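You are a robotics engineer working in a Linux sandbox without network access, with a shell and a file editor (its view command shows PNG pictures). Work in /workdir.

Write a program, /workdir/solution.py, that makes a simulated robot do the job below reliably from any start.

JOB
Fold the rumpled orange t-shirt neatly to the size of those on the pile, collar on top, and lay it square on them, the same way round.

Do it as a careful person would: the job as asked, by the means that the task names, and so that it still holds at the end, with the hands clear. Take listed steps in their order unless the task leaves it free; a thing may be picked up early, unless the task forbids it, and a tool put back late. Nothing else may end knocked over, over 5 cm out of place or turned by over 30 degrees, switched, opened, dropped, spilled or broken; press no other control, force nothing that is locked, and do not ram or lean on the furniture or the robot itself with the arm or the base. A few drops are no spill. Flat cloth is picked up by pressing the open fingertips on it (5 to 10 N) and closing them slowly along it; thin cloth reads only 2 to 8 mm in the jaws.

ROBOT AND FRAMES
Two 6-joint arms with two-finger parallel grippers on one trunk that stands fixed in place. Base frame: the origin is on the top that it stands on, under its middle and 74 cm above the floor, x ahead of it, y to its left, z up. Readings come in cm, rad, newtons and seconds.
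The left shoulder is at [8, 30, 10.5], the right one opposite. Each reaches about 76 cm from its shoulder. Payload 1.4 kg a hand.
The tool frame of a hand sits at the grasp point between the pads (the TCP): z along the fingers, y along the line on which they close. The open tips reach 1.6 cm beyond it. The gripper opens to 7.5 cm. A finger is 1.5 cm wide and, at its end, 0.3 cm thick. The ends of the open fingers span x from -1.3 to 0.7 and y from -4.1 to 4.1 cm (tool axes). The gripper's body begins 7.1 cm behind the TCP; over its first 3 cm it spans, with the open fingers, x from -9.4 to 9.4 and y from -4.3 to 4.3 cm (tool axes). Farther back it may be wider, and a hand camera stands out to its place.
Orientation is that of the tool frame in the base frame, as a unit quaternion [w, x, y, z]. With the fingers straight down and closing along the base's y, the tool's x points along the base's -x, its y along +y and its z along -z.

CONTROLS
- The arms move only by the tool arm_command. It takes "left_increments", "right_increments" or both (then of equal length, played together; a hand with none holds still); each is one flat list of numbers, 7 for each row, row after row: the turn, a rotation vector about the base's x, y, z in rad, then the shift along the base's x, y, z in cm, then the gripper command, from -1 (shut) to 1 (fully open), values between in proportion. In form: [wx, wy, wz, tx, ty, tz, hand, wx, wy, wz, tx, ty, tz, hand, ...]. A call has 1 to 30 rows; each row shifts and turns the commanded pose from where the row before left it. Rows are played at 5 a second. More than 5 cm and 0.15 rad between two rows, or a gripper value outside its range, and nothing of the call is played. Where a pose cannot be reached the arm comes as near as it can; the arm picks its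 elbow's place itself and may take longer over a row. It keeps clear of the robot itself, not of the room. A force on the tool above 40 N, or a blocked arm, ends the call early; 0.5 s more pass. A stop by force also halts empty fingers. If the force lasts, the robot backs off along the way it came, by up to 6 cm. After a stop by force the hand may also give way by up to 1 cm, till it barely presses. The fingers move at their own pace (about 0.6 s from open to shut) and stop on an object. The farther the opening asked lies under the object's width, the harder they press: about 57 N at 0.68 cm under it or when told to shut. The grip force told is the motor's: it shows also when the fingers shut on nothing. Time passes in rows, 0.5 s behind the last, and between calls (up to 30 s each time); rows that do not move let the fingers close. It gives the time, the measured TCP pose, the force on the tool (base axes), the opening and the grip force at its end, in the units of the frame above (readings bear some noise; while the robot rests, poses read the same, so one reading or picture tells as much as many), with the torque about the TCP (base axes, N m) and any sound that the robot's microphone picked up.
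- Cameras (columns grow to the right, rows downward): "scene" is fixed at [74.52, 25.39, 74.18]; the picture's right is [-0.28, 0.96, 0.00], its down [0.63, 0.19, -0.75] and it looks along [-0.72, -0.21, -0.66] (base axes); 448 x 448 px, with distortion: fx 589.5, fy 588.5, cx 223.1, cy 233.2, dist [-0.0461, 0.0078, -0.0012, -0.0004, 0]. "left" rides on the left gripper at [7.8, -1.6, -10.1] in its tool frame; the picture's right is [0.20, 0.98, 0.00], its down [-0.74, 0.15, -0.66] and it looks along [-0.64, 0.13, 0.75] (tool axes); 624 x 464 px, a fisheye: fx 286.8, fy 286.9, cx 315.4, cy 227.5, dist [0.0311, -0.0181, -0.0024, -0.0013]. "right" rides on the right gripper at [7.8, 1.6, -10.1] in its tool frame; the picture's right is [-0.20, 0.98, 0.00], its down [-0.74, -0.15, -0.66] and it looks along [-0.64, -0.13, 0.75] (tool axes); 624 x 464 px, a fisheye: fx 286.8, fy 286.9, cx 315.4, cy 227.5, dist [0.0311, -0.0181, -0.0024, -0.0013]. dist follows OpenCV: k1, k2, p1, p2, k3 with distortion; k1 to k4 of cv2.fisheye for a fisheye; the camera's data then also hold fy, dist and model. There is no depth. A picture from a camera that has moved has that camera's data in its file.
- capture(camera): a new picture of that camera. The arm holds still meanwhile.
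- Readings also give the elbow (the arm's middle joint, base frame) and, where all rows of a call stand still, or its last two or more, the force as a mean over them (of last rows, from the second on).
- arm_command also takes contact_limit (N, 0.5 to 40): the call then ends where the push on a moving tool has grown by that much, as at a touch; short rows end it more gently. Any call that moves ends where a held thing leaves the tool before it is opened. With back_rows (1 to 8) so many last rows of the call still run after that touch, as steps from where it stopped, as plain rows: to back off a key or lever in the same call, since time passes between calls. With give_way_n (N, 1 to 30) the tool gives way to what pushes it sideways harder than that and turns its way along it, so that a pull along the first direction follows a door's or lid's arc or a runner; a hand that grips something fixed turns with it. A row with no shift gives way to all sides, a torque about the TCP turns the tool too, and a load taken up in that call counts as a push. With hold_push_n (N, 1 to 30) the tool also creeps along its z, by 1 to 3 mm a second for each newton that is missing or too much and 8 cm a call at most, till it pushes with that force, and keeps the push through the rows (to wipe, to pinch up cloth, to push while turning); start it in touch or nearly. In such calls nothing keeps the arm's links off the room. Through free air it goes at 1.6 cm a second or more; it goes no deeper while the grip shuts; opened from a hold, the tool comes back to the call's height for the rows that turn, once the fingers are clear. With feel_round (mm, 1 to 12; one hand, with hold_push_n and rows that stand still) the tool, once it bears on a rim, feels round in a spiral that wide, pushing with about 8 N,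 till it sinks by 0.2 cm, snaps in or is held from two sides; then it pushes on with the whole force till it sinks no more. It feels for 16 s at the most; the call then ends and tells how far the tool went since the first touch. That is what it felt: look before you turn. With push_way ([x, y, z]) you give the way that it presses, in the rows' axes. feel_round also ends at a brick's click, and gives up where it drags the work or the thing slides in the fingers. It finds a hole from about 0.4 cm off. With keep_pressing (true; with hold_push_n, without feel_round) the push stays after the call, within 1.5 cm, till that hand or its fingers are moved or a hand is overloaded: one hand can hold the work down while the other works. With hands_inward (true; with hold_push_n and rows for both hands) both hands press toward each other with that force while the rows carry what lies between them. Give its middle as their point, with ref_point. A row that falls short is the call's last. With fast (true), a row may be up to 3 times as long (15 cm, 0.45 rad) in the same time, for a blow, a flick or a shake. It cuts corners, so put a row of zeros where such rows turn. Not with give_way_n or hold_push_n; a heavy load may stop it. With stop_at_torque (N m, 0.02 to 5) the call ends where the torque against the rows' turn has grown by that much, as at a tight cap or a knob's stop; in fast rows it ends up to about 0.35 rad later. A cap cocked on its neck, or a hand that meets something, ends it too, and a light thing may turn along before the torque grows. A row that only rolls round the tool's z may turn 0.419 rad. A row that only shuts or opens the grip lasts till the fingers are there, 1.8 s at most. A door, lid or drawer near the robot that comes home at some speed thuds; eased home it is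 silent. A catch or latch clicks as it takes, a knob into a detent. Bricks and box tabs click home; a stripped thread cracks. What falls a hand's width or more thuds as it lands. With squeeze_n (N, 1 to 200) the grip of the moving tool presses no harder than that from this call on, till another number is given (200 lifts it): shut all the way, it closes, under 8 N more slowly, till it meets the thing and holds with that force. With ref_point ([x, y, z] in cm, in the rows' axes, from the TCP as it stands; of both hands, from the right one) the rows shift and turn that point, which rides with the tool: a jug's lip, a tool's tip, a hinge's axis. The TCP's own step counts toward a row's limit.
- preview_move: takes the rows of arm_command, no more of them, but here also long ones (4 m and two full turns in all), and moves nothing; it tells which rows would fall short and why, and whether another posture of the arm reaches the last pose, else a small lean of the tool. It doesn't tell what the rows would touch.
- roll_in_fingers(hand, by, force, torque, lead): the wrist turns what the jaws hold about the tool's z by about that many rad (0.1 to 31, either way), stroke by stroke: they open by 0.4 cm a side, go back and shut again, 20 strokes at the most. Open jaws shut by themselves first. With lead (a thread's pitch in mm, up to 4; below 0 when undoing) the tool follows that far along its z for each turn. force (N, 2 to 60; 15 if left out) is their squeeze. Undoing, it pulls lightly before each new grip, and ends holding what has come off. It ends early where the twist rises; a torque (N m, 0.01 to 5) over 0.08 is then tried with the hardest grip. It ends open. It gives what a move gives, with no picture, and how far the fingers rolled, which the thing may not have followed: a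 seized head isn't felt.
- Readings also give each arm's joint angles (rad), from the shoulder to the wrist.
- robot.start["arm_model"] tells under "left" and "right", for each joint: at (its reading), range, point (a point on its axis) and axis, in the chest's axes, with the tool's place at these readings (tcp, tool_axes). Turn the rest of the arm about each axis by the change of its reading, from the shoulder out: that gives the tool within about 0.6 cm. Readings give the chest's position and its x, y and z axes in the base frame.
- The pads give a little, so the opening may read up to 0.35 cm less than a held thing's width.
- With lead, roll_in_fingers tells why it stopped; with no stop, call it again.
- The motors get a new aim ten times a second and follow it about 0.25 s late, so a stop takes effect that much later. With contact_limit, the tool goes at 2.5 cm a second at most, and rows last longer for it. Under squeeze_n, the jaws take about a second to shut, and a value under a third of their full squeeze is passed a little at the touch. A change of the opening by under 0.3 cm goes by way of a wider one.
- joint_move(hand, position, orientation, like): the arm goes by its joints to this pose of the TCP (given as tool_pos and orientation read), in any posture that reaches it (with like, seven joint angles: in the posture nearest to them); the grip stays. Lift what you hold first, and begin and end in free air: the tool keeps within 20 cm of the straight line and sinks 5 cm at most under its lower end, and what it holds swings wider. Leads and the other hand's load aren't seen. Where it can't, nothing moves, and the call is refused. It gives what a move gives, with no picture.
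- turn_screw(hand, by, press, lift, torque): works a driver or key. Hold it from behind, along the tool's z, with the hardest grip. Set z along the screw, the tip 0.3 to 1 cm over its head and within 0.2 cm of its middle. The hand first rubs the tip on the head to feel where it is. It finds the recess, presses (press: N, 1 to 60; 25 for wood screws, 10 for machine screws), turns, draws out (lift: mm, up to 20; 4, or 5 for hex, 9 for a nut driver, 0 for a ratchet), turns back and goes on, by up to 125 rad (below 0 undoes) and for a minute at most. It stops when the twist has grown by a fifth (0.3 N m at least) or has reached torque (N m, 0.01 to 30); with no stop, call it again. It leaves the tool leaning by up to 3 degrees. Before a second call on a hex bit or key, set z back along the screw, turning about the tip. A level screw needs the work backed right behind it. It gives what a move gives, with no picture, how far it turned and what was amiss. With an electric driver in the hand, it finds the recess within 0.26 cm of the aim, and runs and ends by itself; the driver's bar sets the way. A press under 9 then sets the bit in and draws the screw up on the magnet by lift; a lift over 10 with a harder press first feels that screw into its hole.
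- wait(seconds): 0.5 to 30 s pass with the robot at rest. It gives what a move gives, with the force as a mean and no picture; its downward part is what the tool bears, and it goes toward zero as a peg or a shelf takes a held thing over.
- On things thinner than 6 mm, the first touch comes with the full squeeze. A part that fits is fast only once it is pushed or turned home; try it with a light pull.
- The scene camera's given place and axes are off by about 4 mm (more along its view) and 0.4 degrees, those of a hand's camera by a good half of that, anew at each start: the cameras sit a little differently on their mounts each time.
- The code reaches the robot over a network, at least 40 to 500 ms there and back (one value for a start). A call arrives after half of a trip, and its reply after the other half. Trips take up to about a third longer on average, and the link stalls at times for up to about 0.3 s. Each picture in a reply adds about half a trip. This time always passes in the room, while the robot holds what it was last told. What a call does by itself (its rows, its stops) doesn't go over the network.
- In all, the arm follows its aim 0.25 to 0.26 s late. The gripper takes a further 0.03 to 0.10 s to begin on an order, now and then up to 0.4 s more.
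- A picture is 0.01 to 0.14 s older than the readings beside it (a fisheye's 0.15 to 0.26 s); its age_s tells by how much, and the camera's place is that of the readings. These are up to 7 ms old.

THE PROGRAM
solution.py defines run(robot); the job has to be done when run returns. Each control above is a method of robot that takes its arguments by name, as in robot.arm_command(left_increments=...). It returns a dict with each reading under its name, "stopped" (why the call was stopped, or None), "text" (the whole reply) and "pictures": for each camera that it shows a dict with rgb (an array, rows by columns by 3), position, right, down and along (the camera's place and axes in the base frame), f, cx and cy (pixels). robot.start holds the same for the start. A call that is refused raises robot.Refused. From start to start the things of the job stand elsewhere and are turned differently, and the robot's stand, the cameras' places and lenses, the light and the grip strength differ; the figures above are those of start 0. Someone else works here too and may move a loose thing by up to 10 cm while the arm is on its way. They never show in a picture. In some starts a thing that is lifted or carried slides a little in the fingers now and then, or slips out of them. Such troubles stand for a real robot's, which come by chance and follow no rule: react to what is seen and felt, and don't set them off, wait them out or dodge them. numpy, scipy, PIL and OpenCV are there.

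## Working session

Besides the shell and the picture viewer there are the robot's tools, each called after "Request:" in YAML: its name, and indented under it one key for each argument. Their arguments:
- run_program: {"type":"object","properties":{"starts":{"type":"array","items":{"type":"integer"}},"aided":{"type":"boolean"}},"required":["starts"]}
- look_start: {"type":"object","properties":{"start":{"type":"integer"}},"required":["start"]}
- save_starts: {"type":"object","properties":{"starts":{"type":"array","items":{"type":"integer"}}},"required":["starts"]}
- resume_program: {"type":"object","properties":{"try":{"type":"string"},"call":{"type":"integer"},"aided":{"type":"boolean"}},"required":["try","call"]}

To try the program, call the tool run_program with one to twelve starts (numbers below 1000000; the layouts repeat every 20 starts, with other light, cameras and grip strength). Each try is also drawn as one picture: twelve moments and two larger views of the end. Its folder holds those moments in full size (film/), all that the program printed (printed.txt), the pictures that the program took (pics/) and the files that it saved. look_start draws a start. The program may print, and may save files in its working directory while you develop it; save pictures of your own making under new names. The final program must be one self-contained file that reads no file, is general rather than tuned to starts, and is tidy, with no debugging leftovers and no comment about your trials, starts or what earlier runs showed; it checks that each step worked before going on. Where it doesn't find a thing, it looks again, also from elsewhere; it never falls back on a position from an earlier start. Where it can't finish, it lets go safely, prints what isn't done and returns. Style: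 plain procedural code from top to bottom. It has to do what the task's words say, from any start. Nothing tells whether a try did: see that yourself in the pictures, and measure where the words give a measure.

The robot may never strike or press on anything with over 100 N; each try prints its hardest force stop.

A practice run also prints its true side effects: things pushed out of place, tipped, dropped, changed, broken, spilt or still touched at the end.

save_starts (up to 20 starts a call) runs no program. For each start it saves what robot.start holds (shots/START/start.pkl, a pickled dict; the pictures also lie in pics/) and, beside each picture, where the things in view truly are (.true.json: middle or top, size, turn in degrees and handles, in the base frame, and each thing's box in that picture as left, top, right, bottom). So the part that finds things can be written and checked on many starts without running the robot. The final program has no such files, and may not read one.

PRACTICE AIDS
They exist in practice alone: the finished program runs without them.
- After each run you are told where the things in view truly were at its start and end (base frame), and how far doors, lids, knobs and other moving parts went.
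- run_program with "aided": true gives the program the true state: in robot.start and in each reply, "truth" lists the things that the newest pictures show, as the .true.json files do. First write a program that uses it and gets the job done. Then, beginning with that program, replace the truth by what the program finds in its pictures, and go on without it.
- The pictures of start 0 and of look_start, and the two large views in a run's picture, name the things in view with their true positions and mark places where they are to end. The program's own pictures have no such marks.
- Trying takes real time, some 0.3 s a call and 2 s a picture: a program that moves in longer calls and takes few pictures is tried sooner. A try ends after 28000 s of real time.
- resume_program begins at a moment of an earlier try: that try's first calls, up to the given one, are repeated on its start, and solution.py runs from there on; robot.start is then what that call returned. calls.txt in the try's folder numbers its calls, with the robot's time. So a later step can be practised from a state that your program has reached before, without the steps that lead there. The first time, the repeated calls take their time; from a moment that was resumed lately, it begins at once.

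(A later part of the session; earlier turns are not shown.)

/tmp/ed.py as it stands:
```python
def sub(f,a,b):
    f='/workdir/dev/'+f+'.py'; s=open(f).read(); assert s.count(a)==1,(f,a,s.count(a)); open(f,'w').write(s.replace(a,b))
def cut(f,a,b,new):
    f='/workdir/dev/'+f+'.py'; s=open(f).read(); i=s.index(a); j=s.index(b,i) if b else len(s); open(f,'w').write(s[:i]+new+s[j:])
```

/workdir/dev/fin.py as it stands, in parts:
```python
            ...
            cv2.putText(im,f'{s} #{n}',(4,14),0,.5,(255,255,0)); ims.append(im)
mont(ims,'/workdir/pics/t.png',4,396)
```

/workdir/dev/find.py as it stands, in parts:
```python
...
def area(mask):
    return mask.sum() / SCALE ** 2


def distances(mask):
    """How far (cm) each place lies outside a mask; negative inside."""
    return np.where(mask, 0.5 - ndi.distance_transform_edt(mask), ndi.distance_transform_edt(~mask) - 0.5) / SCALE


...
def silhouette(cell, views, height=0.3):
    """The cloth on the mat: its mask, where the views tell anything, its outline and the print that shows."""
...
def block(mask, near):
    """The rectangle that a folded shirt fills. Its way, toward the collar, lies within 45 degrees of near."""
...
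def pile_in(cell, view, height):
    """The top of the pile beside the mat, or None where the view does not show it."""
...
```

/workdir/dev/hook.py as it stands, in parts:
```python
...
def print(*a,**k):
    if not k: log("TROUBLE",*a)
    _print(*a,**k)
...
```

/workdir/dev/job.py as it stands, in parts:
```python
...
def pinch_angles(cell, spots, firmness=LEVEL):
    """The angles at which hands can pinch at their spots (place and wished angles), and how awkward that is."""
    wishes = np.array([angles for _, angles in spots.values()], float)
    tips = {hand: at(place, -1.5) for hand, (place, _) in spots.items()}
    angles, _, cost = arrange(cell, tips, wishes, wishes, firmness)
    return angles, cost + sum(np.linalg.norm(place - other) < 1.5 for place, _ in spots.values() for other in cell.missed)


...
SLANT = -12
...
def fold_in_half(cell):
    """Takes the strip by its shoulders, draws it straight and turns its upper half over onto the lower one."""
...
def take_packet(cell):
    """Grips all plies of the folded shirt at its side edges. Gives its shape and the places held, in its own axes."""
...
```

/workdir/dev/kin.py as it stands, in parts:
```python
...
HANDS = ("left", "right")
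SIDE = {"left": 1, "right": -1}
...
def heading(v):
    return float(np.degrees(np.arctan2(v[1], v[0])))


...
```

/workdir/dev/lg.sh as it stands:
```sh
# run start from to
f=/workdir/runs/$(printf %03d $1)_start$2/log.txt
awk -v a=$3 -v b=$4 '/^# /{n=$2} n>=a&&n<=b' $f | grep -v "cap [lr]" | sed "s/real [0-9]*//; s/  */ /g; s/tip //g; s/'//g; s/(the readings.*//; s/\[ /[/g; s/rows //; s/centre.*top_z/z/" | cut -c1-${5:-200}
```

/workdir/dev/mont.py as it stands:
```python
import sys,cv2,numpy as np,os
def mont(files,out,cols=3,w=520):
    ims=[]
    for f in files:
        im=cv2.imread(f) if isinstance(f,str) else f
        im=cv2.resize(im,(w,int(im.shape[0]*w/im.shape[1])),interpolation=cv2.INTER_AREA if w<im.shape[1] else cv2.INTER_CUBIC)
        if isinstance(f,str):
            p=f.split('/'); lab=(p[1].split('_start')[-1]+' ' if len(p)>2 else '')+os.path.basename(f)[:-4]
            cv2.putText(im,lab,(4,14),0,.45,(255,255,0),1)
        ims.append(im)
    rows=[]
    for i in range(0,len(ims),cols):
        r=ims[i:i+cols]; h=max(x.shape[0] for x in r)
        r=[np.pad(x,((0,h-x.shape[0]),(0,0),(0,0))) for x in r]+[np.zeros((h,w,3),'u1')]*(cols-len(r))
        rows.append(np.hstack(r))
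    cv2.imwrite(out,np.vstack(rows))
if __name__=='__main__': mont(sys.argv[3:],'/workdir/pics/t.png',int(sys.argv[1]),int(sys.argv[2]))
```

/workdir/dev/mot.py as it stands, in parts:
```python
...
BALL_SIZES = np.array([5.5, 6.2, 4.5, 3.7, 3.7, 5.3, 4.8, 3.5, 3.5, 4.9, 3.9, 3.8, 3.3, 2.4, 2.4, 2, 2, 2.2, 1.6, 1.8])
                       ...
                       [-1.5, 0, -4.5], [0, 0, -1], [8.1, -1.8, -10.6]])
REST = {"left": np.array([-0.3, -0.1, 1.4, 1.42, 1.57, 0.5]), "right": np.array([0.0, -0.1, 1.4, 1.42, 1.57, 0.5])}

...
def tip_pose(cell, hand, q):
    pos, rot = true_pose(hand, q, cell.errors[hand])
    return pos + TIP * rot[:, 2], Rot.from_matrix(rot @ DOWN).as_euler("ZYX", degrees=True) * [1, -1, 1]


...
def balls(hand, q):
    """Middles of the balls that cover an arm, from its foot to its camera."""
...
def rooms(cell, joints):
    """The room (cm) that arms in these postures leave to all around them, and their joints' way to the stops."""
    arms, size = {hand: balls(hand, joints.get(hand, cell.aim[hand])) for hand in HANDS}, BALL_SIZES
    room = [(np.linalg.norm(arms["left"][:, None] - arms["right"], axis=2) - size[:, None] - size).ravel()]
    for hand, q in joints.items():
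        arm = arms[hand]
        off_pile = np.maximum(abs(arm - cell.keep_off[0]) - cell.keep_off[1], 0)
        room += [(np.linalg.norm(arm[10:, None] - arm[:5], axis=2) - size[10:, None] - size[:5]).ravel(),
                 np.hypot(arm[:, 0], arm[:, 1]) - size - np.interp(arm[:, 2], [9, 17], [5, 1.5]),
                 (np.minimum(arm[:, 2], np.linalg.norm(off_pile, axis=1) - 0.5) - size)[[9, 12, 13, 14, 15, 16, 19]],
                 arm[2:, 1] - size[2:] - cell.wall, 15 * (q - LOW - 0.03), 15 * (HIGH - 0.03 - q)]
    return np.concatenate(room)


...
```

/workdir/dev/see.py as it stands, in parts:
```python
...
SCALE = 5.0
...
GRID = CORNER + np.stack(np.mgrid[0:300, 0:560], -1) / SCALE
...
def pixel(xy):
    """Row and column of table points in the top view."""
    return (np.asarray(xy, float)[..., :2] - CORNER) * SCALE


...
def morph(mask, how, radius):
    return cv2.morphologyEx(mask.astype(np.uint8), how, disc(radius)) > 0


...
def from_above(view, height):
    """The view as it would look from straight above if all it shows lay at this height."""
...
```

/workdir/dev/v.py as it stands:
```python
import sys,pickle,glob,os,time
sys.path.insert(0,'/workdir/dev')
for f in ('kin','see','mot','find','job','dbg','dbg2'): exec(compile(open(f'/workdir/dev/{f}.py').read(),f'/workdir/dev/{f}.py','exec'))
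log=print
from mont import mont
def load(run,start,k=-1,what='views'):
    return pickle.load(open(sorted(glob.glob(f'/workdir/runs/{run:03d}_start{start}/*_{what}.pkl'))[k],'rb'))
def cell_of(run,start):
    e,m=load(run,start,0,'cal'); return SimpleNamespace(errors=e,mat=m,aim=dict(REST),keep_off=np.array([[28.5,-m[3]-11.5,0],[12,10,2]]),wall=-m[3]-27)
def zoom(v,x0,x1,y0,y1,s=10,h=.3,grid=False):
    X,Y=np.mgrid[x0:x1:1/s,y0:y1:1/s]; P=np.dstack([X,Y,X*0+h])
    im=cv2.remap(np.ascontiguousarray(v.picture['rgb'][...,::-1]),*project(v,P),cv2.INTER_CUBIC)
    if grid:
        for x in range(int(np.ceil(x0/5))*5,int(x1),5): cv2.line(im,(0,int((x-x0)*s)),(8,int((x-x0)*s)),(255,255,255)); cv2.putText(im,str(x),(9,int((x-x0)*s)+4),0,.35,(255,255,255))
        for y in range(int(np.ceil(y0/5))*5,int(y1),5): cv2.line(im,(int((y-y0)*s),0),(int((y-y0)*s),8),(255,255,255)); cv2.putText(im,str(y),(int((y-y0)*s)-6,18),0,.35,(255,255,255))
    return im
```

```bash
cd /workdir; cat > /tmp/t16.py <<'E'
exec(open('/workdir/dev/v.py').read())
import re,collections
from scipy.optimize import differential_evolution
S=load(25,13,0,'scan')
P=[];Y=[];K=[]
for k,aim,A,B,t in S:
    if 'joint' in t or 'other arm' in t: continue
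    h='right' if k!='left' else 'left'
    b=balls(h,B[h])[9:]; 
    if k=='right': b=b*[1,-1,1]
    if np.linalg.norm(b[:,:2],axis=1).min()<11: continue
    P.append(b);Y.append('body' in t);K.append(k)
P=np.array(P);Y=np.array(Y);K=np.array(K); sz=BALL_SIZES[9:]
def room(x): return (np.linalg.norm(P-x[:3],axis=2)-sz-x[3]).min(1)
def loss(x): r=room(x); return (3*np.maximum(r[Y]+.2,0)).sum()+np.maximum(.2-r[~Y],0).sum()
r=differential_evolution(loss,[(0,16),(22,36),(0,20),(2,12)],seed=0); print(r.x,r.fun)
x=room(r.x)
for k in ('half','left','right'): print(k,np.sort(x[Y&(K==k)])[::-1][:15],np.sort(x[~Y&(K==k)])[:12])
for c in ([8,30,10.5,7],[6,30,10.5,7]):
  x=room(np.array(c))
  for k in ('half','left','right'): print(c,k,np.sort(x[Y&(K==k)])[::-1][:15],np.sort(x[~Y&(K==k)])[:12])
print([t[:200] for k,_,A,B,t in S if 'body' in t and k=='half'][:15:5])
print([re.search(r'short by ([\d.]+ cm and [\d.]+)',t)[1] for k,_,A,B,t in S if 'body' in t])
E
python3 /tmp/t16.py | cut -c1-900
```

```text
[ 7.52 22.21  5.61  3.31] 6.0874868138128395
half [-0.04 -0.51 -0.53 -0.74 -0.79 -0.84 -0.96 -1.05 -1.05 -1.09 -1.21 -1.99 -2.57] [-0.24 -0.19  0.01  0.02  0.16  0.2   0.21  0.26  0.28  0.31  0.31  0.31]
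left [ 0.32  0.2  -0.2  -0.5  -0.57 -0.59 -0.97 -1.37 -1.51 -1.62 -2.33] [0.37 0.46 1.12 1.26 1.27 1.27 1.36 1.43 1.44 1.79 1.93 2.02]
right [-0.2  -0.45 -0.53 -0.72 -1.13 -1.42 -2.18] [-0.46 -0.29 -0.12  0.09  0.18  0.19  0.23  0.27  0.39  0.48  0.55  0.56]
[8, 30, 10.5, 7] half [ 2.09  1.92  1.25  0.74  0.73  0.72  0.62  0.24  0.03 -0.01 -0.29 -0.59 -0.6 ] [-1.29 -1.24 -1.23 -1.16 -1.14 -1.1  -0.98 -0.97 -0.96 -0.95 -0.94 -0.81]
[8, 30, 10.5, 7] left [ 3.17  3.    2.95  2.38  2.26  1.63  0.26  0.14 -0.66 -0.7  -1.27] [-1.73 -1.62 -0.71 -0.52 -0.51 -0.4  -0.37 -0.36 -0.15  0.19  0.28  0.36]
[8, 30, 10.5, 7] right [3.11 2.56 2.32 1.99 1.26 0.34 0.24] [-1.22 -0.99 -0.74 -0.64 -0.59 -0.33 -0.3  -0.28 -0.24  0.01  0.02  0.28]
[6, 30, 10.5, 7] half [3.64 3.45 2.77 2.31 2.3  2.28 2.06 1.74 1.55 1.54 1.27 0.98 0.9 ] [0.7  0.75 0.75 0.78 0.79 0.85 0.91 0.94 0.96 1.01 1.03 1.04]
[6, 30, 10.5, 7] left [3.71 3.13 2.83 2.2  1.96 1.3  1.24 1.07 1.02 0.99 0.32] [-0.05  0.28  0.93  1.05  1.21  1.22  1.24  1.39  1.39  1.5   1.61  1.79]
[6, 30, 10.5, 7] right [3.04 3.02 2.26 1.97 1.76 1.21 1.04] [0.37 0.51 0.7  0.74 0.76 0.79 0.79 0.95 0.96 1.   1.04 1.29]
["right hand would fall short: row 2 (row 2: the arm would meet the robot's body; short by 2.2 cm and 0.0 rad; no clear posture reaches the last pose from here; it does with the tool turned by [0.175, 0", "right hand would fall short: row 2 (row 2: the arm would meet the robot's body; short by 2.1 cm and 0.0 rad; no clear posture reaches the last pose from here; it does with the tool turned by [0.157, 0", "right hand would fall short: row 2 (row 2: the arm would meet the robot's body; short by 2.0 cm and 0.0 rad; no clear posture reaches the last pose from here; it does with the tool turned by [0.192, 0"]
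['2.2 cm and 0.0', '4.1 cm and 0.0', '4.3 cm and 0.0', '1.4 cm and 0.0', '3.8 cm and 0.0', '2.1 cm and 0.0', '2.7 cm and 0.0', '1.3 cm and 0.0', '1.0 cm and 0.0', '0.8 cm and 0.105', '2.0 cm and 0.0', '1.4 cm and 0.0', '5.4 cm and 0.0', '0.9 cm and 0.0', '0.3 cm and 0.0', '0.6 cm and 0.0', '2.6 cm and 0.0', '7.2 cm and 0.0', '2.8 cm and 0.0', '2.4 cm and 0.0', '1.7 cm and 0.0', '0.6 cm and 0.0', '1.3 cm and 0.0', '5.5 cm and 0.0', '3.1 cm and 0.0', '0.5 cm and 0.0', '6.3 cm and 0.0', '0.7 cm and 0.0', '4.1 cm and 0.0', '0.7 cm and 0.0', '1.3 cm and 0.0', '1.4 cm and 0.0', '7.6 cm and 0.0', '2.5 cm and 0.0', '1.5 cm and 0.0', '0.5 cm and 0.0', '1.3 cm and 0.0', '3.8 cm and 0.0', '0.4 cm and 0.0', '4.4 cm and 0.0', '4.2 cm and 0.0']
```

```bash
cd /workdir; cp dev/job.py dev/job24.py; cp dev/mot.py dev/mot24.py; cat > /tmp/e.py <<'E'
exec(open('/tmp/ed.py').read())
sub('mot','''np.interp(arm[:, 2], [9, 17], [5, 1.5]),
''','''np.interp(arm[:, 2], [9, 17], [5.7, 1.5]),
                 np.linalg.norm(abs(arm[9:]) - BRACKET, axis=1) - size[9:] - 3.3,
''')
sub('mot','''REST = {''','''BRACKET = np.array([7.5, 22.2, 5.6])
REST = {''')
E
python3 /tmp/e.py; cat > /tmp/t17.py <<'E'
exec(open('/workdir/dev/v.py').read())
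import re
S=load(25,13,0,'scan')
cell=SimpleNamespace(errors={n:np.zeros(18) for n in HANDS},keep_off=np.zeros((2,3)),wall=-99,missed=[])
for k,aim,A,B,t in S:
    if 'other arm' in t:
        cell.aim=aim; x=rooms(cell,B)[:400]; print([np.r_[tip_pose(cell,h,B[h])].round().astype(int)[[0,1,3,4]].tolist() for h in B],[(divmod(int(i),20),float(x[i].round(1))) for i in np.argsort(x)[:3]])
# real strips
for r in (23,24):
  for d in sorted(glob.glob('/workdir/runs/%03d_start*'%r)):
    s=int(d.split('start')[1]); L=open(d+'/log.txt').read().split('\n')
    for i,l in enumerate(L):
        if l.startswith('== fold_in_half'):
            c=[x for x in L[i:] if ' cap scene' in x]
            if not c: continue
            n=int(c[0].split()[1]); views=pickle.load(open(d+'/%03d_views.pkl'%n,'rb')); cell=cell_of(r,s); cell.missed=[]
            cloth=silhouette(cell,views,.5); strip=block(cloth.mask,SLANT+90); points=GRID[cloth.outside<-1.3]; o=[]
            for mode in (0,1):
                spots={}
                for hand in HANDS:
                    if mode==0: corner=points[(points@(0.8*strip.way-SIDE[hand]*strip.side)).argmax()]
                    else: corner=points[(points@strip.way-3*abs((points-strip.middle)@strip.side+SIDE[hand]*6.7)).argmax()]
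                    spots[hand]=(corner,(heading(strip.way)-90-45*SIDE[hand],20,0))
                a,cost=pinch_angles(cell,spots); top=(GRID[cloth.mask]@strip.way).max()
                o+=[spots['right'][0].round(1),np.round([top-spots[h][0]@strip.way for h in HANDS],1),a[:,:2].round().astype(int).ravel(),round(cost,1),'|']
            print(r,s,n,*o)
E
python3 /tmp/t17.py | sed 's/  */ /g'
```

```text
[[32, 26, -48, 15], [19, 28, 114, 33]] [((1, 14), -0.2), ((9, 11), 0.1), ((10, 11), 0.2)]
[[37, 24, -102, 3], [25, 26, 115, 38]] [((10, 11), -0.5), ((10, 10), 0.6), ((9, 11), 0.9)]
[[38, 23, -43, 17], [25, 25, 112, 39]] [((19, 13), -0.4), ((10, 11), -0.4), ((9, 11), -0.2)]
[[38, 26, -119, 22], [24, 26, 26, 39]] [((2, 11), -0.4), ((3, 11), 0.1), ((2, 10), 1.4)]
[[33, 25, -38, 30], [21, 25, 33, 30]] [((9, 11), -0.0), ((16, 13), 0.1), ((12, 13), 1.3)]
23 1 118 [22.8 26.8] [3.2 3.2] [-58 20 46 32] 0.1 | [23.8 27. ] [2.3 2.8] [-58 20 43 34] 0.1 |
23 15 147 [20. 26.6] [3.4 2.8] [-55 21 64 28] 0.3 | [21.2 26.8] [2.7 2.4] [-55 20 54 30] 0.2 |
23 17 105 [19.4 25.4] [2.4 4.2] [-56 21 55 25] 0.1 | [21.4 26. ] [1.9 3.3] [-56 20 49 29] 0.1 |
23 18 119 [22. 26.2] [2.4 3.9] [-58 20 49 30] 0.1 | [22.8 26.4] [2.3 3.5] [-58 20 47 31] 0.1 |
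23 19 120 [24. 27.2] [1.5 3.1] [-61 20 45 35] 0.2 | [25. 27.4] [1.5 2.6] [-61 20 41 37] 0.2 |
23 2 119 [19.8 26.2] [3. 3.6] [-56 20 53 29] 0.2 | [21.6 27. ] [2.4 2.4] [-56 20 51 32] 0.2 |
23 5 105 [21.4 26.2] [2.6 3.6] [-56 13 58 28] 0.2 | [22.4 26.4] [2.3 3.2] [-57 20 56 30] 0.2 |
23 8 141 [21.4 26.4] [3.5 2.4] [-55 20 45 32] 0.1 | [22.2 26.6] [3. 2.1] [-55 20 43 33] 0.1 |
23 9 105 [20. 26.8] [2.7 2.9] [-64 31 71 28] 1.6 | [21. 27.] [2.4 2.5] [-56 21 71 29] 0.4 |
24 20 108 [21.2 26.4] [3.2 3.6] [-55 20 52 29] 0.1 | [22.4 27. ] [2.6 2.9] [-55 20 50 32] 0.1 |
24 20 226 [18. 26.2] [4.5 3.2] [-58 37 61 25] 3.5 | [19.4 27. ] [3. 2.3] [-51 24 65 28] 0.5 |
24 23 118 [16.6 26.4] [3.8 3.2] [-68 35 62 23] 24.5 | [18.2 27.2] [2.8 2.2] [-55 19 71 27] 12.0 |
24 23 180 [15.8 26.6] [4.5 2.6] [-55 25 60 22] 36.0 | [17. 27.] [3.4 2.2] [-60 18 68 26] 23.0 |
24 24 216 [19.8 25.8] [2.8 3. ] [-57 29 69 25] 2.2 | [21. 26.2] [2.4 2.4] [-54 21 70 27] 0.4 |
24 25 105 [19.2 25.6] [3.2 3.2] [-54 25 68 28] 0.5 | [20.4 26.2] [2.4 2.4] [-53 21 63 27] 0.2 |
24 26 105 [21.4 26.4] [2.4 3. ] [-55 20 45 32] 0.1 | [22. 26.6] [2.4 2.7] [-52 15 46 33] 0.1 |
24 27 141 [19.6 26. ] [3.2 3.3] [-55 21 56 28] 0.2 | [21.2 26.4] [2.6 2.6] [-55 20 52 30] 0.1 |
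24 30 106 [19.6 26.4] [3.4 3.1] [-48 26 77 27] 2.9 | [21. 26.8] [2.6 2.6] [-53 22 75 31] 0.5 |
24 30 222 [17. 26.] [3.5 3.2] [-64 37 114 45] 9.3 | [18.8 26.8] [2.7 2.2] [-73 37 76 28] 7.0 |
24 32 106 [22.6 26.2] [2.6 3.1] [-57 20 42 31] 0.1 | [23.2 26.4] [2.3 2.7] [-57 20 41 33] 0.1 |
24 33 236 [23.2 26. ] [1.4 3.9] [-60 20 49 29] 0.1 | [24.2 26.4] [4.7 3.2] [-60 20 46 31] 0.1 |
24 34 121 [21.2 26. ] [2.7 2.9] [-56 21 58 29] 0.2 | [22.2 26.4] [2.6 2.3] [-56 20 54 30] 0.2 |
24 36 104 [21.6 26.2] [2.7 3.4] [-56 20 51 30] 0.1 | [22.2 26.4] [2.6 3.1] [-56 20 50 31] 0.1 |
```

```bash
cd /workdir; cat > dev/pk.py <<'E'
exec(open('/workdir/dev/v.py').read())
ims=[]
for r in map(int,sys.argv[1:]):
  for d in sorted(glob.glob('/workdir/runs/%03d_start*'%r),key=lambda d:int(d.split('start')[1])):
    s=int(d.split('start')[1]); L=open(d+'/log.txt').read().split('\n')
    for i,l in enumerate(L):
        if l.startswith('== take_packet'):
            c=[x for x in L[i:] if ' cap scene' in x]
            if not c: continue
            n=int(c[0].split()[1]); views=pickle.load(open(d+'/%03d_views.pkl'%n,'rb')); b=[x for x in L[i:] if x.startswith('block')][0]
            im=zoom(views[1],10,42,-17,15,9,1.5); cv2.putText(im,f'{r} {s} #{n} '+' '.join(b.split('[')[-1].split()[:2]),(4,14),0,.45,(255,255,0)); ims.append(im)
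mont(ims,'/workdir/pics/t.png',5,288)
E
python3 dev/pk.py 23 24
```

```text
(no output)
```

View /workdir/pics/t.png

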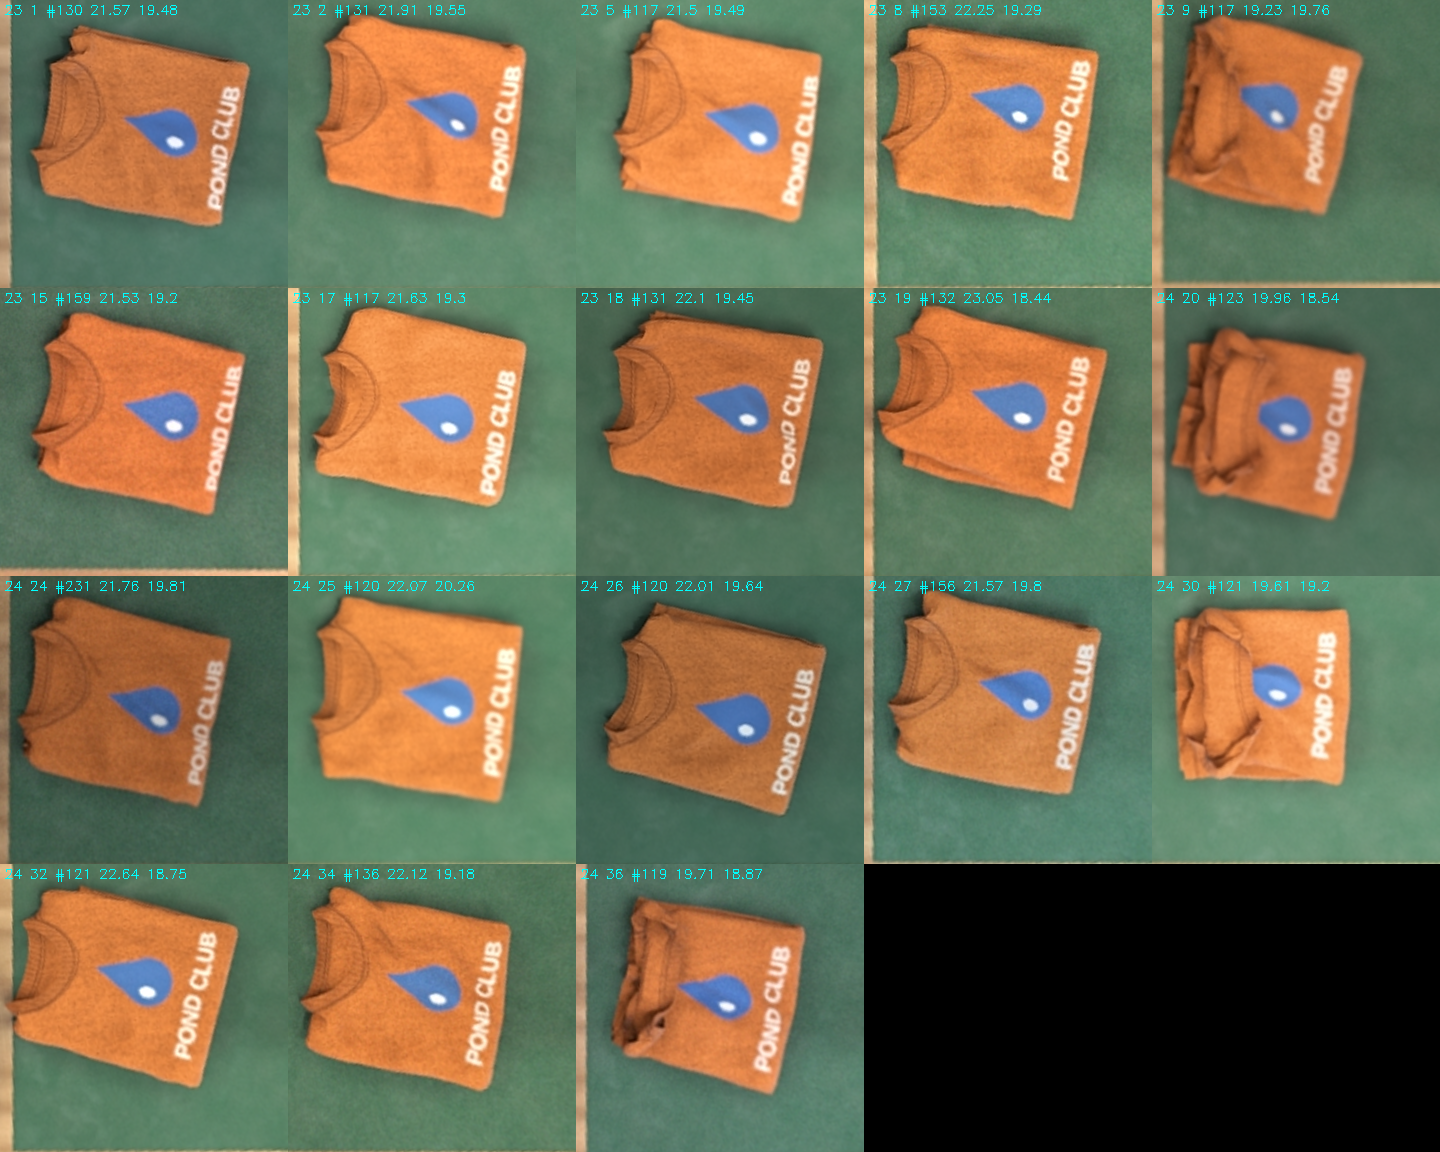

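```bash
cd /workdir; cat > dev/hf.py <<'E'
import sys,glob,re,numpy as np
for r in map(int,sys.argv[1:]):
  for d in sorted(glob.glob('/workdir/runs/%03d_start*'%r),key=lambda d:int(d.split('start')[1])):
    s=int(d.split('start')[1]); T=open(d+'/log.txt').read()
    for m in re.finditer(r'== fold_in_half((?:(?!==).)*)== take_packet.*?block [^\n]*\[ ?([\d.]+)',T,re.S):
        L=[l for l in m[1].split('pinch')[-1].split('\n') if l.count('gap')==2]; o=[]
        for l in L:
            g=re.findall(r'gap ([\d.]+)',l); t=[np.array(x.split(),float) for x in re.findall(r'tip \[([^]]*)\]',l)]; a=[' '.join(x.split()) for x in re.findall(r'\] \[([^]]*)\] err',l)]
            if float(g[0])<1: o.append(('/'.join(g),round(np.linalg.norm(t[0]-t[1]),1),t[0][2],t[1][2],a))
        print(r,s,m[2],'| pinch',*o[0][:2],'| end',*o[-1],len(o))
E
python3 dev/hf.py 23 24
```

```text
(no output)
```

```bash
cd /workdir; sed -i 's/== take_packet/== stack/' dev/hf.py; python3 dev/hf.py 23 24; dev/lg.sh 24 20 109 118 230
```

```text
23 1 22.47 | pinch 0.29/0.32 15.4 | end 0.26/0.32 15.2 2.4 2.2 ['-55 19 24', '12 30 19'] 3
23 2 22.5 | pinch 0.22/0.34 15.4 | end 0.22/0.31 14.7 2.3 2.3 ['-53 18 25', '13 35 24'] 3
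23 5 22.59 | pinch 0.33/0.3 14.4 | end 0.3/0.3 14.6 2.3 1.9 ['-55 14 24', '16 34 22'] 3
23 8 22.48 | pinch 0.26/0.33 14.6 | end 0.24/0.31 13.8 2.5 2.8 ['-55 16 18', '6 28 17'] 3
23 9 22.27 | pinch 0.32/0.36 14.3 | end 0.32/0.32 13.4 1.8 2.8 ['-57 12 19', '15 29 17'] 3
23 15 22.32 | pinch 0.61/0.3 15.4 | end 0.32/0.29 14.7 2.4 2.3 ['-48 14 25', '18 33 24'] 3
23 17 22.56 | pinch 0.31/0.33 15.3 | end 0.29/0.33 15.2 2.5 1.9 ['-57 19 22', '17 28 15'] 3
23 18 22.45 | pinch 0.24/0.32 13.8 | end 0.24/0.32 13.7 2.5 2.2 ['-55 18 24', '12 36 23'] 3
23 19 22.49 | pinch 0.26/0.33 11.9 | end 0.26/0.33 11.7 2.2 2.1 ['-57 19 17', '12 42 15'] 3
24 20 19.96 | pinch 0.31/0.33 15.2 | end 0.26/0.25 26.6 40.8 36.8 ['67 -16 -53', '-40 0 47'] 5
24 24 21.76 | pinch 0.34/0.31 15.9 | end 0.34/0.31 28.2 40.1 35.1 ['72 -20 -49', '-42 0 42'] 5
24 25 22.07 | pinch 0.28/0.32 16.0 | end 0.4/0.4 28.0 38.4 36.2 ['73 -18 -47', '-37 4 45'] 5
24 26 22.01 | pinch 0.32/0.32 14.1 | end 0.24/0.31 26.9 38.9 38.7 ['70 -21 -48', '-40 2 51'] 5
24 27 21.57 | pinch 0.3/0.32 15.6 | end 0.36/0.27 27.3 39.0 36.8 ['67 -18 -48', '-40 1 46'] 5
24 30 19.61 | pinch 0.32/0.44 15.6 | end 0.37/0.25 28.1 39.6 35.0 ['69 -16 -50', '-38 3 42'] 5
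24 32 22.64 | pinch 0.33/0.37 13.2 | end 0.22/0.33 27.1 38.8 37.0 ['67 -15 -49', '-42 0 47'] 5
24 34 22.12 | pinch 0.38/0.33 14.0 | end 0.25/0.3 27.9 40.4 36.2 ['69 -19 -52', '-40 0 44'] 5
24 36 19.71 | pinch 0.31/0.31 13.8 | end 0.31/0.21 27.1 40.1 36.3 ['66 -14 -53', '-42 -1 45'] 5
# 109 t 289.4 17 | l [38.7 27.8 9.7] [-52 24 1] err [0.1 -0.1 0.7] F [-1 0 2] gap 5.0 | r [19.2 22.2 9.1] [45 30 2] err [0.1 -0.4 0.1] F [-1 -2 -1] gap 4.98
ROOM -1.3 [((30, 4), -1.3), ((30, 4), 0.1)]
# 110 t 295.1 14 | l [36.9 23.3 0.7] [-53 25 -1] err [0.4 -0.8 2. ] F [-4 0 13] gap 0.31 | r [22.3 27.7 0.9] [43 36 2] err [1.1 1.2 3.2] F [0 -2 5] gap 0.33
# 111 t 297.1 5 | l [36.6 28. 1.5] [-53 22 -1] err [-0.7 -0.1 0. ] F [-3 0 -2] gap 0.3 | r [22.2 30.2 2.2] [50 38 7] err [0.3 -0.2 0.7] F [-2 -2 1] gap 0.32
# 112 t 302.8 21 | l [31.1 -5.8 2.6] [-51 17 24] err [-0.1 1.1 0.9] F [1 1 3] gap 0.29 | r [16.5 -3.5 2.2] [13 30 20] err [0.4 0.3 0.3] F [1 -1 1] gap 0.33
# 113 t 304.3 3 | l [31.1 -6.1 2.6] [-51 16 27] err [0.1 1.7 0.6] F [-2 9 0] gap 1.96 | r [16.5 -4.8 2. ] [11 29 17] err [0.6 0.1 -0. ] F [2 -3 1] gap 2.02
# 114 t 307.1 8 | l [30.5 -9.3 9.3] [-53 17 23] err [-0.1 1.5 -0.2] F [-5 14 -6] gap 4.03 | r [15.9 -9.3 9.3] [4 31 2] err [0.6 -1.5 -0.2] F [1 -8 -1] gap 3.98
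# 115 t 311.9 20 | l [29.7 17.8 40.8] [67 -16 -53] err [0.3 -0.1 0.3] F [0 -2 2] gap 0.26 | r [22. -7.3 36.8] [-40 0 47] err [0.2 0.3 -0.5] F [0 1 -2] gap 0.25
block [29. -27.7] -179.9615350469227 [22.5 18.53 0.98 0.35]
pile 3.25 [33.28 -27.59]
# 117 t 313.5 1 | l [29.7 17.8 40.8] [67 -16 -53] err [0.3 -0.1 0.3] F [2 -1 2] gap 0.26 | r [22. -7.3 36.8] [-40 0 47] err [0.3 0.3 -0.5] F [-1 0 -2] gap 0.25
# 118 t 316.6 11 | r [29.9 -30.5 32.7] [-116 -20 42] err [-0. 0.2 -0. ] F [2 2 2] gap 0.25
```

```bash
cd /workdir; python3 dev/fin.py 24; grep -h OVER runs/024*/log.txt; dev/lg.sh 24 27 157 170 220
```

```text
25 131 c [0.9 1.5 5.5] neck [-10.1   1.8   4.3] top 7.8 [[10.0, -7.4, 5.9], [10.1, 11.3, 6.3], [-9.5, 10.4, 4.7], [-9.3, -8.8, 5.4]]
26 131 c [1.  0.6 5.5] neck [-10.   -0.4   4.4] top 7.9 [[9.6, -8.5, 6.6], [9.4, 10.9, 5.9], [-9.6, 8.6, 6.3], [-9.6, -8.7, 4.8]]
27 183 c [ 2.3 -0.9  5.8] neck [-9.8  0.3  4.3] top 9.4 [[9.7, -8.7, 6.2], [11.1, 8.2, 6.0], [-10.0, 8.2, 5.8], [-8.8, -10.2, 6.2]]
32 132 c [1.3 0.1 5.6] neck [-10.4  -0.2   4.4] top 8.0 [[11.2, 8.8, 5.6], [-9.4, 9.2, 4.2], [-10.5, -7.2, 5.0], [10.2, -8.8, 5.9]]
34 147 c [0.7 0.  5.5] neck [-10.8   0.4   4.3] top 7.8 [[10.5, -8.8, 5.5], [9.4, 9.6, 4.9], [-10.3, 9.1, 4.5], [-9.8, -9.0, 5.3]]
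OVER [ 0.47 -0.39  0.93  1.58] [-1.12  2.05]
OVER [ 0.45 -0.08  1.27  0.96] [-1.06  0.28]
OVER [0.32 1.28 1.13 0.47] [-1.45  1.03]
OVER [0.46 0.07 0.83 0.32] [-1.68  1.14]
OVER [0.77 0.47 0.34 0.42] [-1.68  1.  ]
# 157 t 384.2 24 | l [12.1 -1.6 10. ] [-102 1 7] err [-0.2 0. 0.6] F [0 3 -1] gap 6.8 | r [31.9 -12.5 9.9] [77 1 7] err [0. 0. 0.4] F [-1 -2 2] gap 6.8
# 158 t 389.2 19 | l [17.5 -6.6 0.6] [-103 1 31] err [0.2 -0.6 2.7] F [-2 -2 11] gap 0.8 | r [27.5 -8.4 0.8] [77 1 26] err [0.5 -0.1 2.6] F [2 -1 11] gap 0.47
# 159 t 390.4 3 | l [17.8 -6.8 1.1] [-103 2 34] err [1.9 -1. 2.9] F [4 1 7] gap 2.91 | r [26.7 -8.4 1.3] [76 -1 31] err [-1.7 0.2 2.9] F [-4 0 10] gap 2.91
# 160 t 392.9 8 | l [12.3 -4.6 5.2] [-96 -2 18] err [-0. 0.2 -0.5] F [0 4 -2] gap 5.05 | r [31.6 -9. 5.6] [73 6 23] err [-0.3 0.4 -0.3] F [3 1 1] gap 5.04
# 161 t 398.5 25 | l [29.5 17.6 38.5] [67 -18 -48] err [-0. -0. -0.2] F [1 -2 0] gap 0.23 | r [21.9 -9.1 39.5] [-40 -15 51] err [0.2 0.2 -0.3] F [0 1 -1] gap 0.3
# 164 cap scene {z: 3.6, own_corners: [[24.5, -11.8, 0.9], [20.0, -11.0, 0.6], [27.2, -7.7, 1.5], [22.0, -4.3, 0.5]], lies_open: 0.27, neck: [20.7, -13.1, 0.3]}
cloth 414 printed 64.4
block [23.24 -3.68] -99.25 [21.73 19.92 1. 0.42]
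pinch [array([17.65, -7.39]), array([27.35, -8.41])] [[-103.0, 5.0, 18.0], [79.0, 3.0, 17.0]] 0.03
# 165 t 404.8 25 | l [12.5 -2.4 10.1] [-109 3 7] err [-0.2 -0. 0.6] F [0 1 2] gap 6.76 | r [32.4 -13.1 9.9] [76 3 7] err [0. -0.1 0.5] F [-3 -3 -1] gap 6.82
# 166 t 409.3 19 | l [18. -8.3 0.7] [-111 3 32] err [0.3 -0.8 2.7] F [-2 0 9] gap 0.68 | r [27.8 -8.5 0.7] [75 2 26] err [0.4 -0.1 2.5] F [1 -2 14] gap 0.51
# 167 t 410.4 3 | l [18.3 -8.7 1.1] [-110 4 34] err [1.9 -1.3 3. ] F [3 -1 6] gap 2.93 | r [27.1 -8.4 1.2] [74 0 31] err [-1.7 0.2 2.8] F [-4 0 9] gap 2.94
# 168 t 412.8 8 | l [12.7 -6.5 5.5] [-104 0 18] err [-0. 0.1 -0.2] F [2 3 -2] gap 5.04 | r [32.3 -9. 5.5] [71 6 23] err [-0. 0.3 -0.5] F [0 0 -1] gap 5.04
# 169 t 418.7 26 | l [29.8 17.5 38.7] [67 -19 -47] err [0.2 -0.1 -0.1] F [1 -1 -2] gap 0.3 | r [22.2 -9.3 39.5] [-40 -14 51] err [0.4 0.1 -0.4] F [-1 2 -5] gap 0.3
```

View /workdir/pics/t.png

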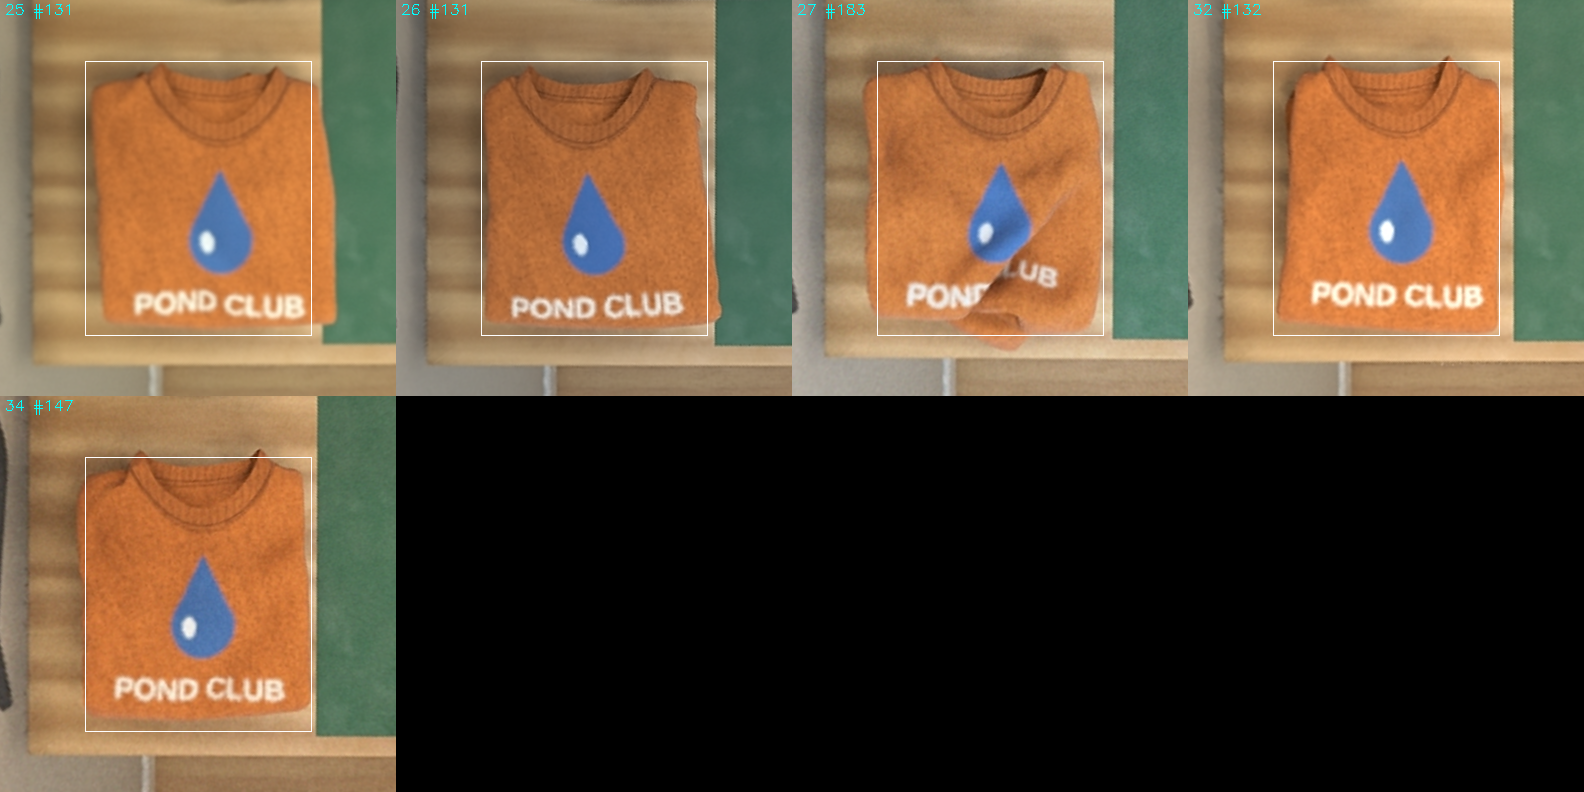

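```bash
cd /workdir; cat > /tmp/t18.py <<'E'
exec(open('/workdir/dev/v.py').read())
ims=[]
def creases(top,shape):
    plain=morph(top.orange&shape.mask,cv2.MORPH_ERODE,0.4)&(distances(shape.mask)<-1.5)&((GRID-shape.middle)@shape.way<shape.length/2-8.5)
    plain&=~morph(top.glow<np.median(top.glow[plain])-0.35,cv2.MORPH_DILATE,0.4)
    light=np.log(top.rgb[...,0]+5.0)*plain
    near,wide=(ndi.gaussian_filter(light,s*SCALE)/(ndi.gaussian_filter(1.0*plain,s*SCALE)+1e-9) for s in (0.3,1.2))
    return (wide-near)*plain
for r in (21,22,23,24):
  for d in sorted(glob.glob('/workdir/runs/%03d_start*'%r)):
    s=int(d.split('start')[1]); L=open(d+'/log.txt').read().split('\n')
    for i,l in enumerate(L):
        if l.startswith('== check_pile'):
            c=[x for x in L[i:] if ' cap right' in x]
            if not c: continue
            n=int(c[0].split()[1])
            try: v=pickle.load(open(d+'/%03d_pile.pkl'%n,'rb')); cell=cell_of(r,s)
            except Exception as e: continue
            p=pile_in(cell,v,5.9); top=from_above(v,5.4); x=creases(top,p)
            text=(distances(p.mask)<-.6)&(top.glow<np.median(top.glow[p.mask])-0.5)&((GRID-p.badge)@p.way<-4.2)&~top.blue
            t=GRID[text]; sv=np.sqrt(np.linalg.eigvalsh(np.cov(t.T)))
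            print(r,s,'max',x.max().round(3),[area(x>k) for k in (.03,.04,.06,.08)],'text',area(text),sv,'blue',area(p.mask&top.blue),round(p.jut,2),round(p.filled,2))
            a,b=pixel(p.middle).astype(int); ims.append(cv2.cvtColor(np.clip(128-x*1000,0,255).astype('u1')[a-65:a+65,max(b-65,0):b+65],cv2.COLOR_GRAY2BGR))
mont(ims,'/workdir/pics/t.png',6,200)
E
python3 /tmp/t18.py
```

```text
23 1 max 0.053 [np.float64(3.84), np.float64(1.44), np.float64(0.0), np.float64(0.0)] text 19.96 [0.63 4.75] blue 25.76 0.6 0.97
23 15 max 0.168 [np.float64(10.08), np.float64(5.32), np.float64(3.6), np.float64(2.68)] text 22.4 [0.57 4.75] blue 18.8 0.37 0.97
23 17 max 0.086 [np.float64(8.24), np.float64(5.04), np.float64(1.24), np.float64(0.24)] text 21.16 [0.6  4.59] blue 25.68 1.09 0.96
23 18 max 0.155 [np.float64(14.76), np.float64(9.2), np.float64(3.8), np.float64(1.56)] text 32.08 [0.93 5.77] blue 23.08 0.65 0.97
23 19 max 0.084 [np.float64(5.56), np.float64(3.2), np.float64(0.64), np.float64(0.12)] text 31.88 [1.19 4.31] blue 22.28 0.4 0.98
23 2 max 0.083 [np.float64(7.16), np.float64(1.96), np.float64(0.64), np.float64(0.12)] text 31.08 [0.79 4.99] blue 23.16 0.56 0.98
23 5 max 0.187 [np.float64(29.6), np.float64(21.76), np.float64(12.52), np.float64(6.56)] text 32.16 [1.48 5.77] blue 28.52 1.02 0.96
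24 25 max 0.04 [np.float64(0.84), np.float64(0.0), np.float64(0.0), np.float64(0.0)] text 25.52 [0.6  4.46] blue 23.44 0.86 0.98
24 26 max 0.04 [np.float64(2.16), np.float64(0.0), np.float64(0.0), np.float64(0.0)] text 23.6 [0.63 4.54] blue 22.84 0.53 0.99
24 27 max 0.355 [np.float64(21.44), np.float64(13.44), np.float64(6.44), np.float64(2.84)] text 19.04 [0.99 5.57] blue 22.56 0.38 0.98
24 32 max 0.07 [np.float64(7.36), np.float64(4.36), np.float64(0.48), np.float64(0.0)] text 27.4 [0.69 5.05] blue 24.28 0.36 0.99
24 34 max 0.068 [np.float64(3.16), np.float64(1.12), np.float64(0.24), np.float64(0.0)] text 26.0 [0.71 4.66] blue 23.64 0.32 0.99
```

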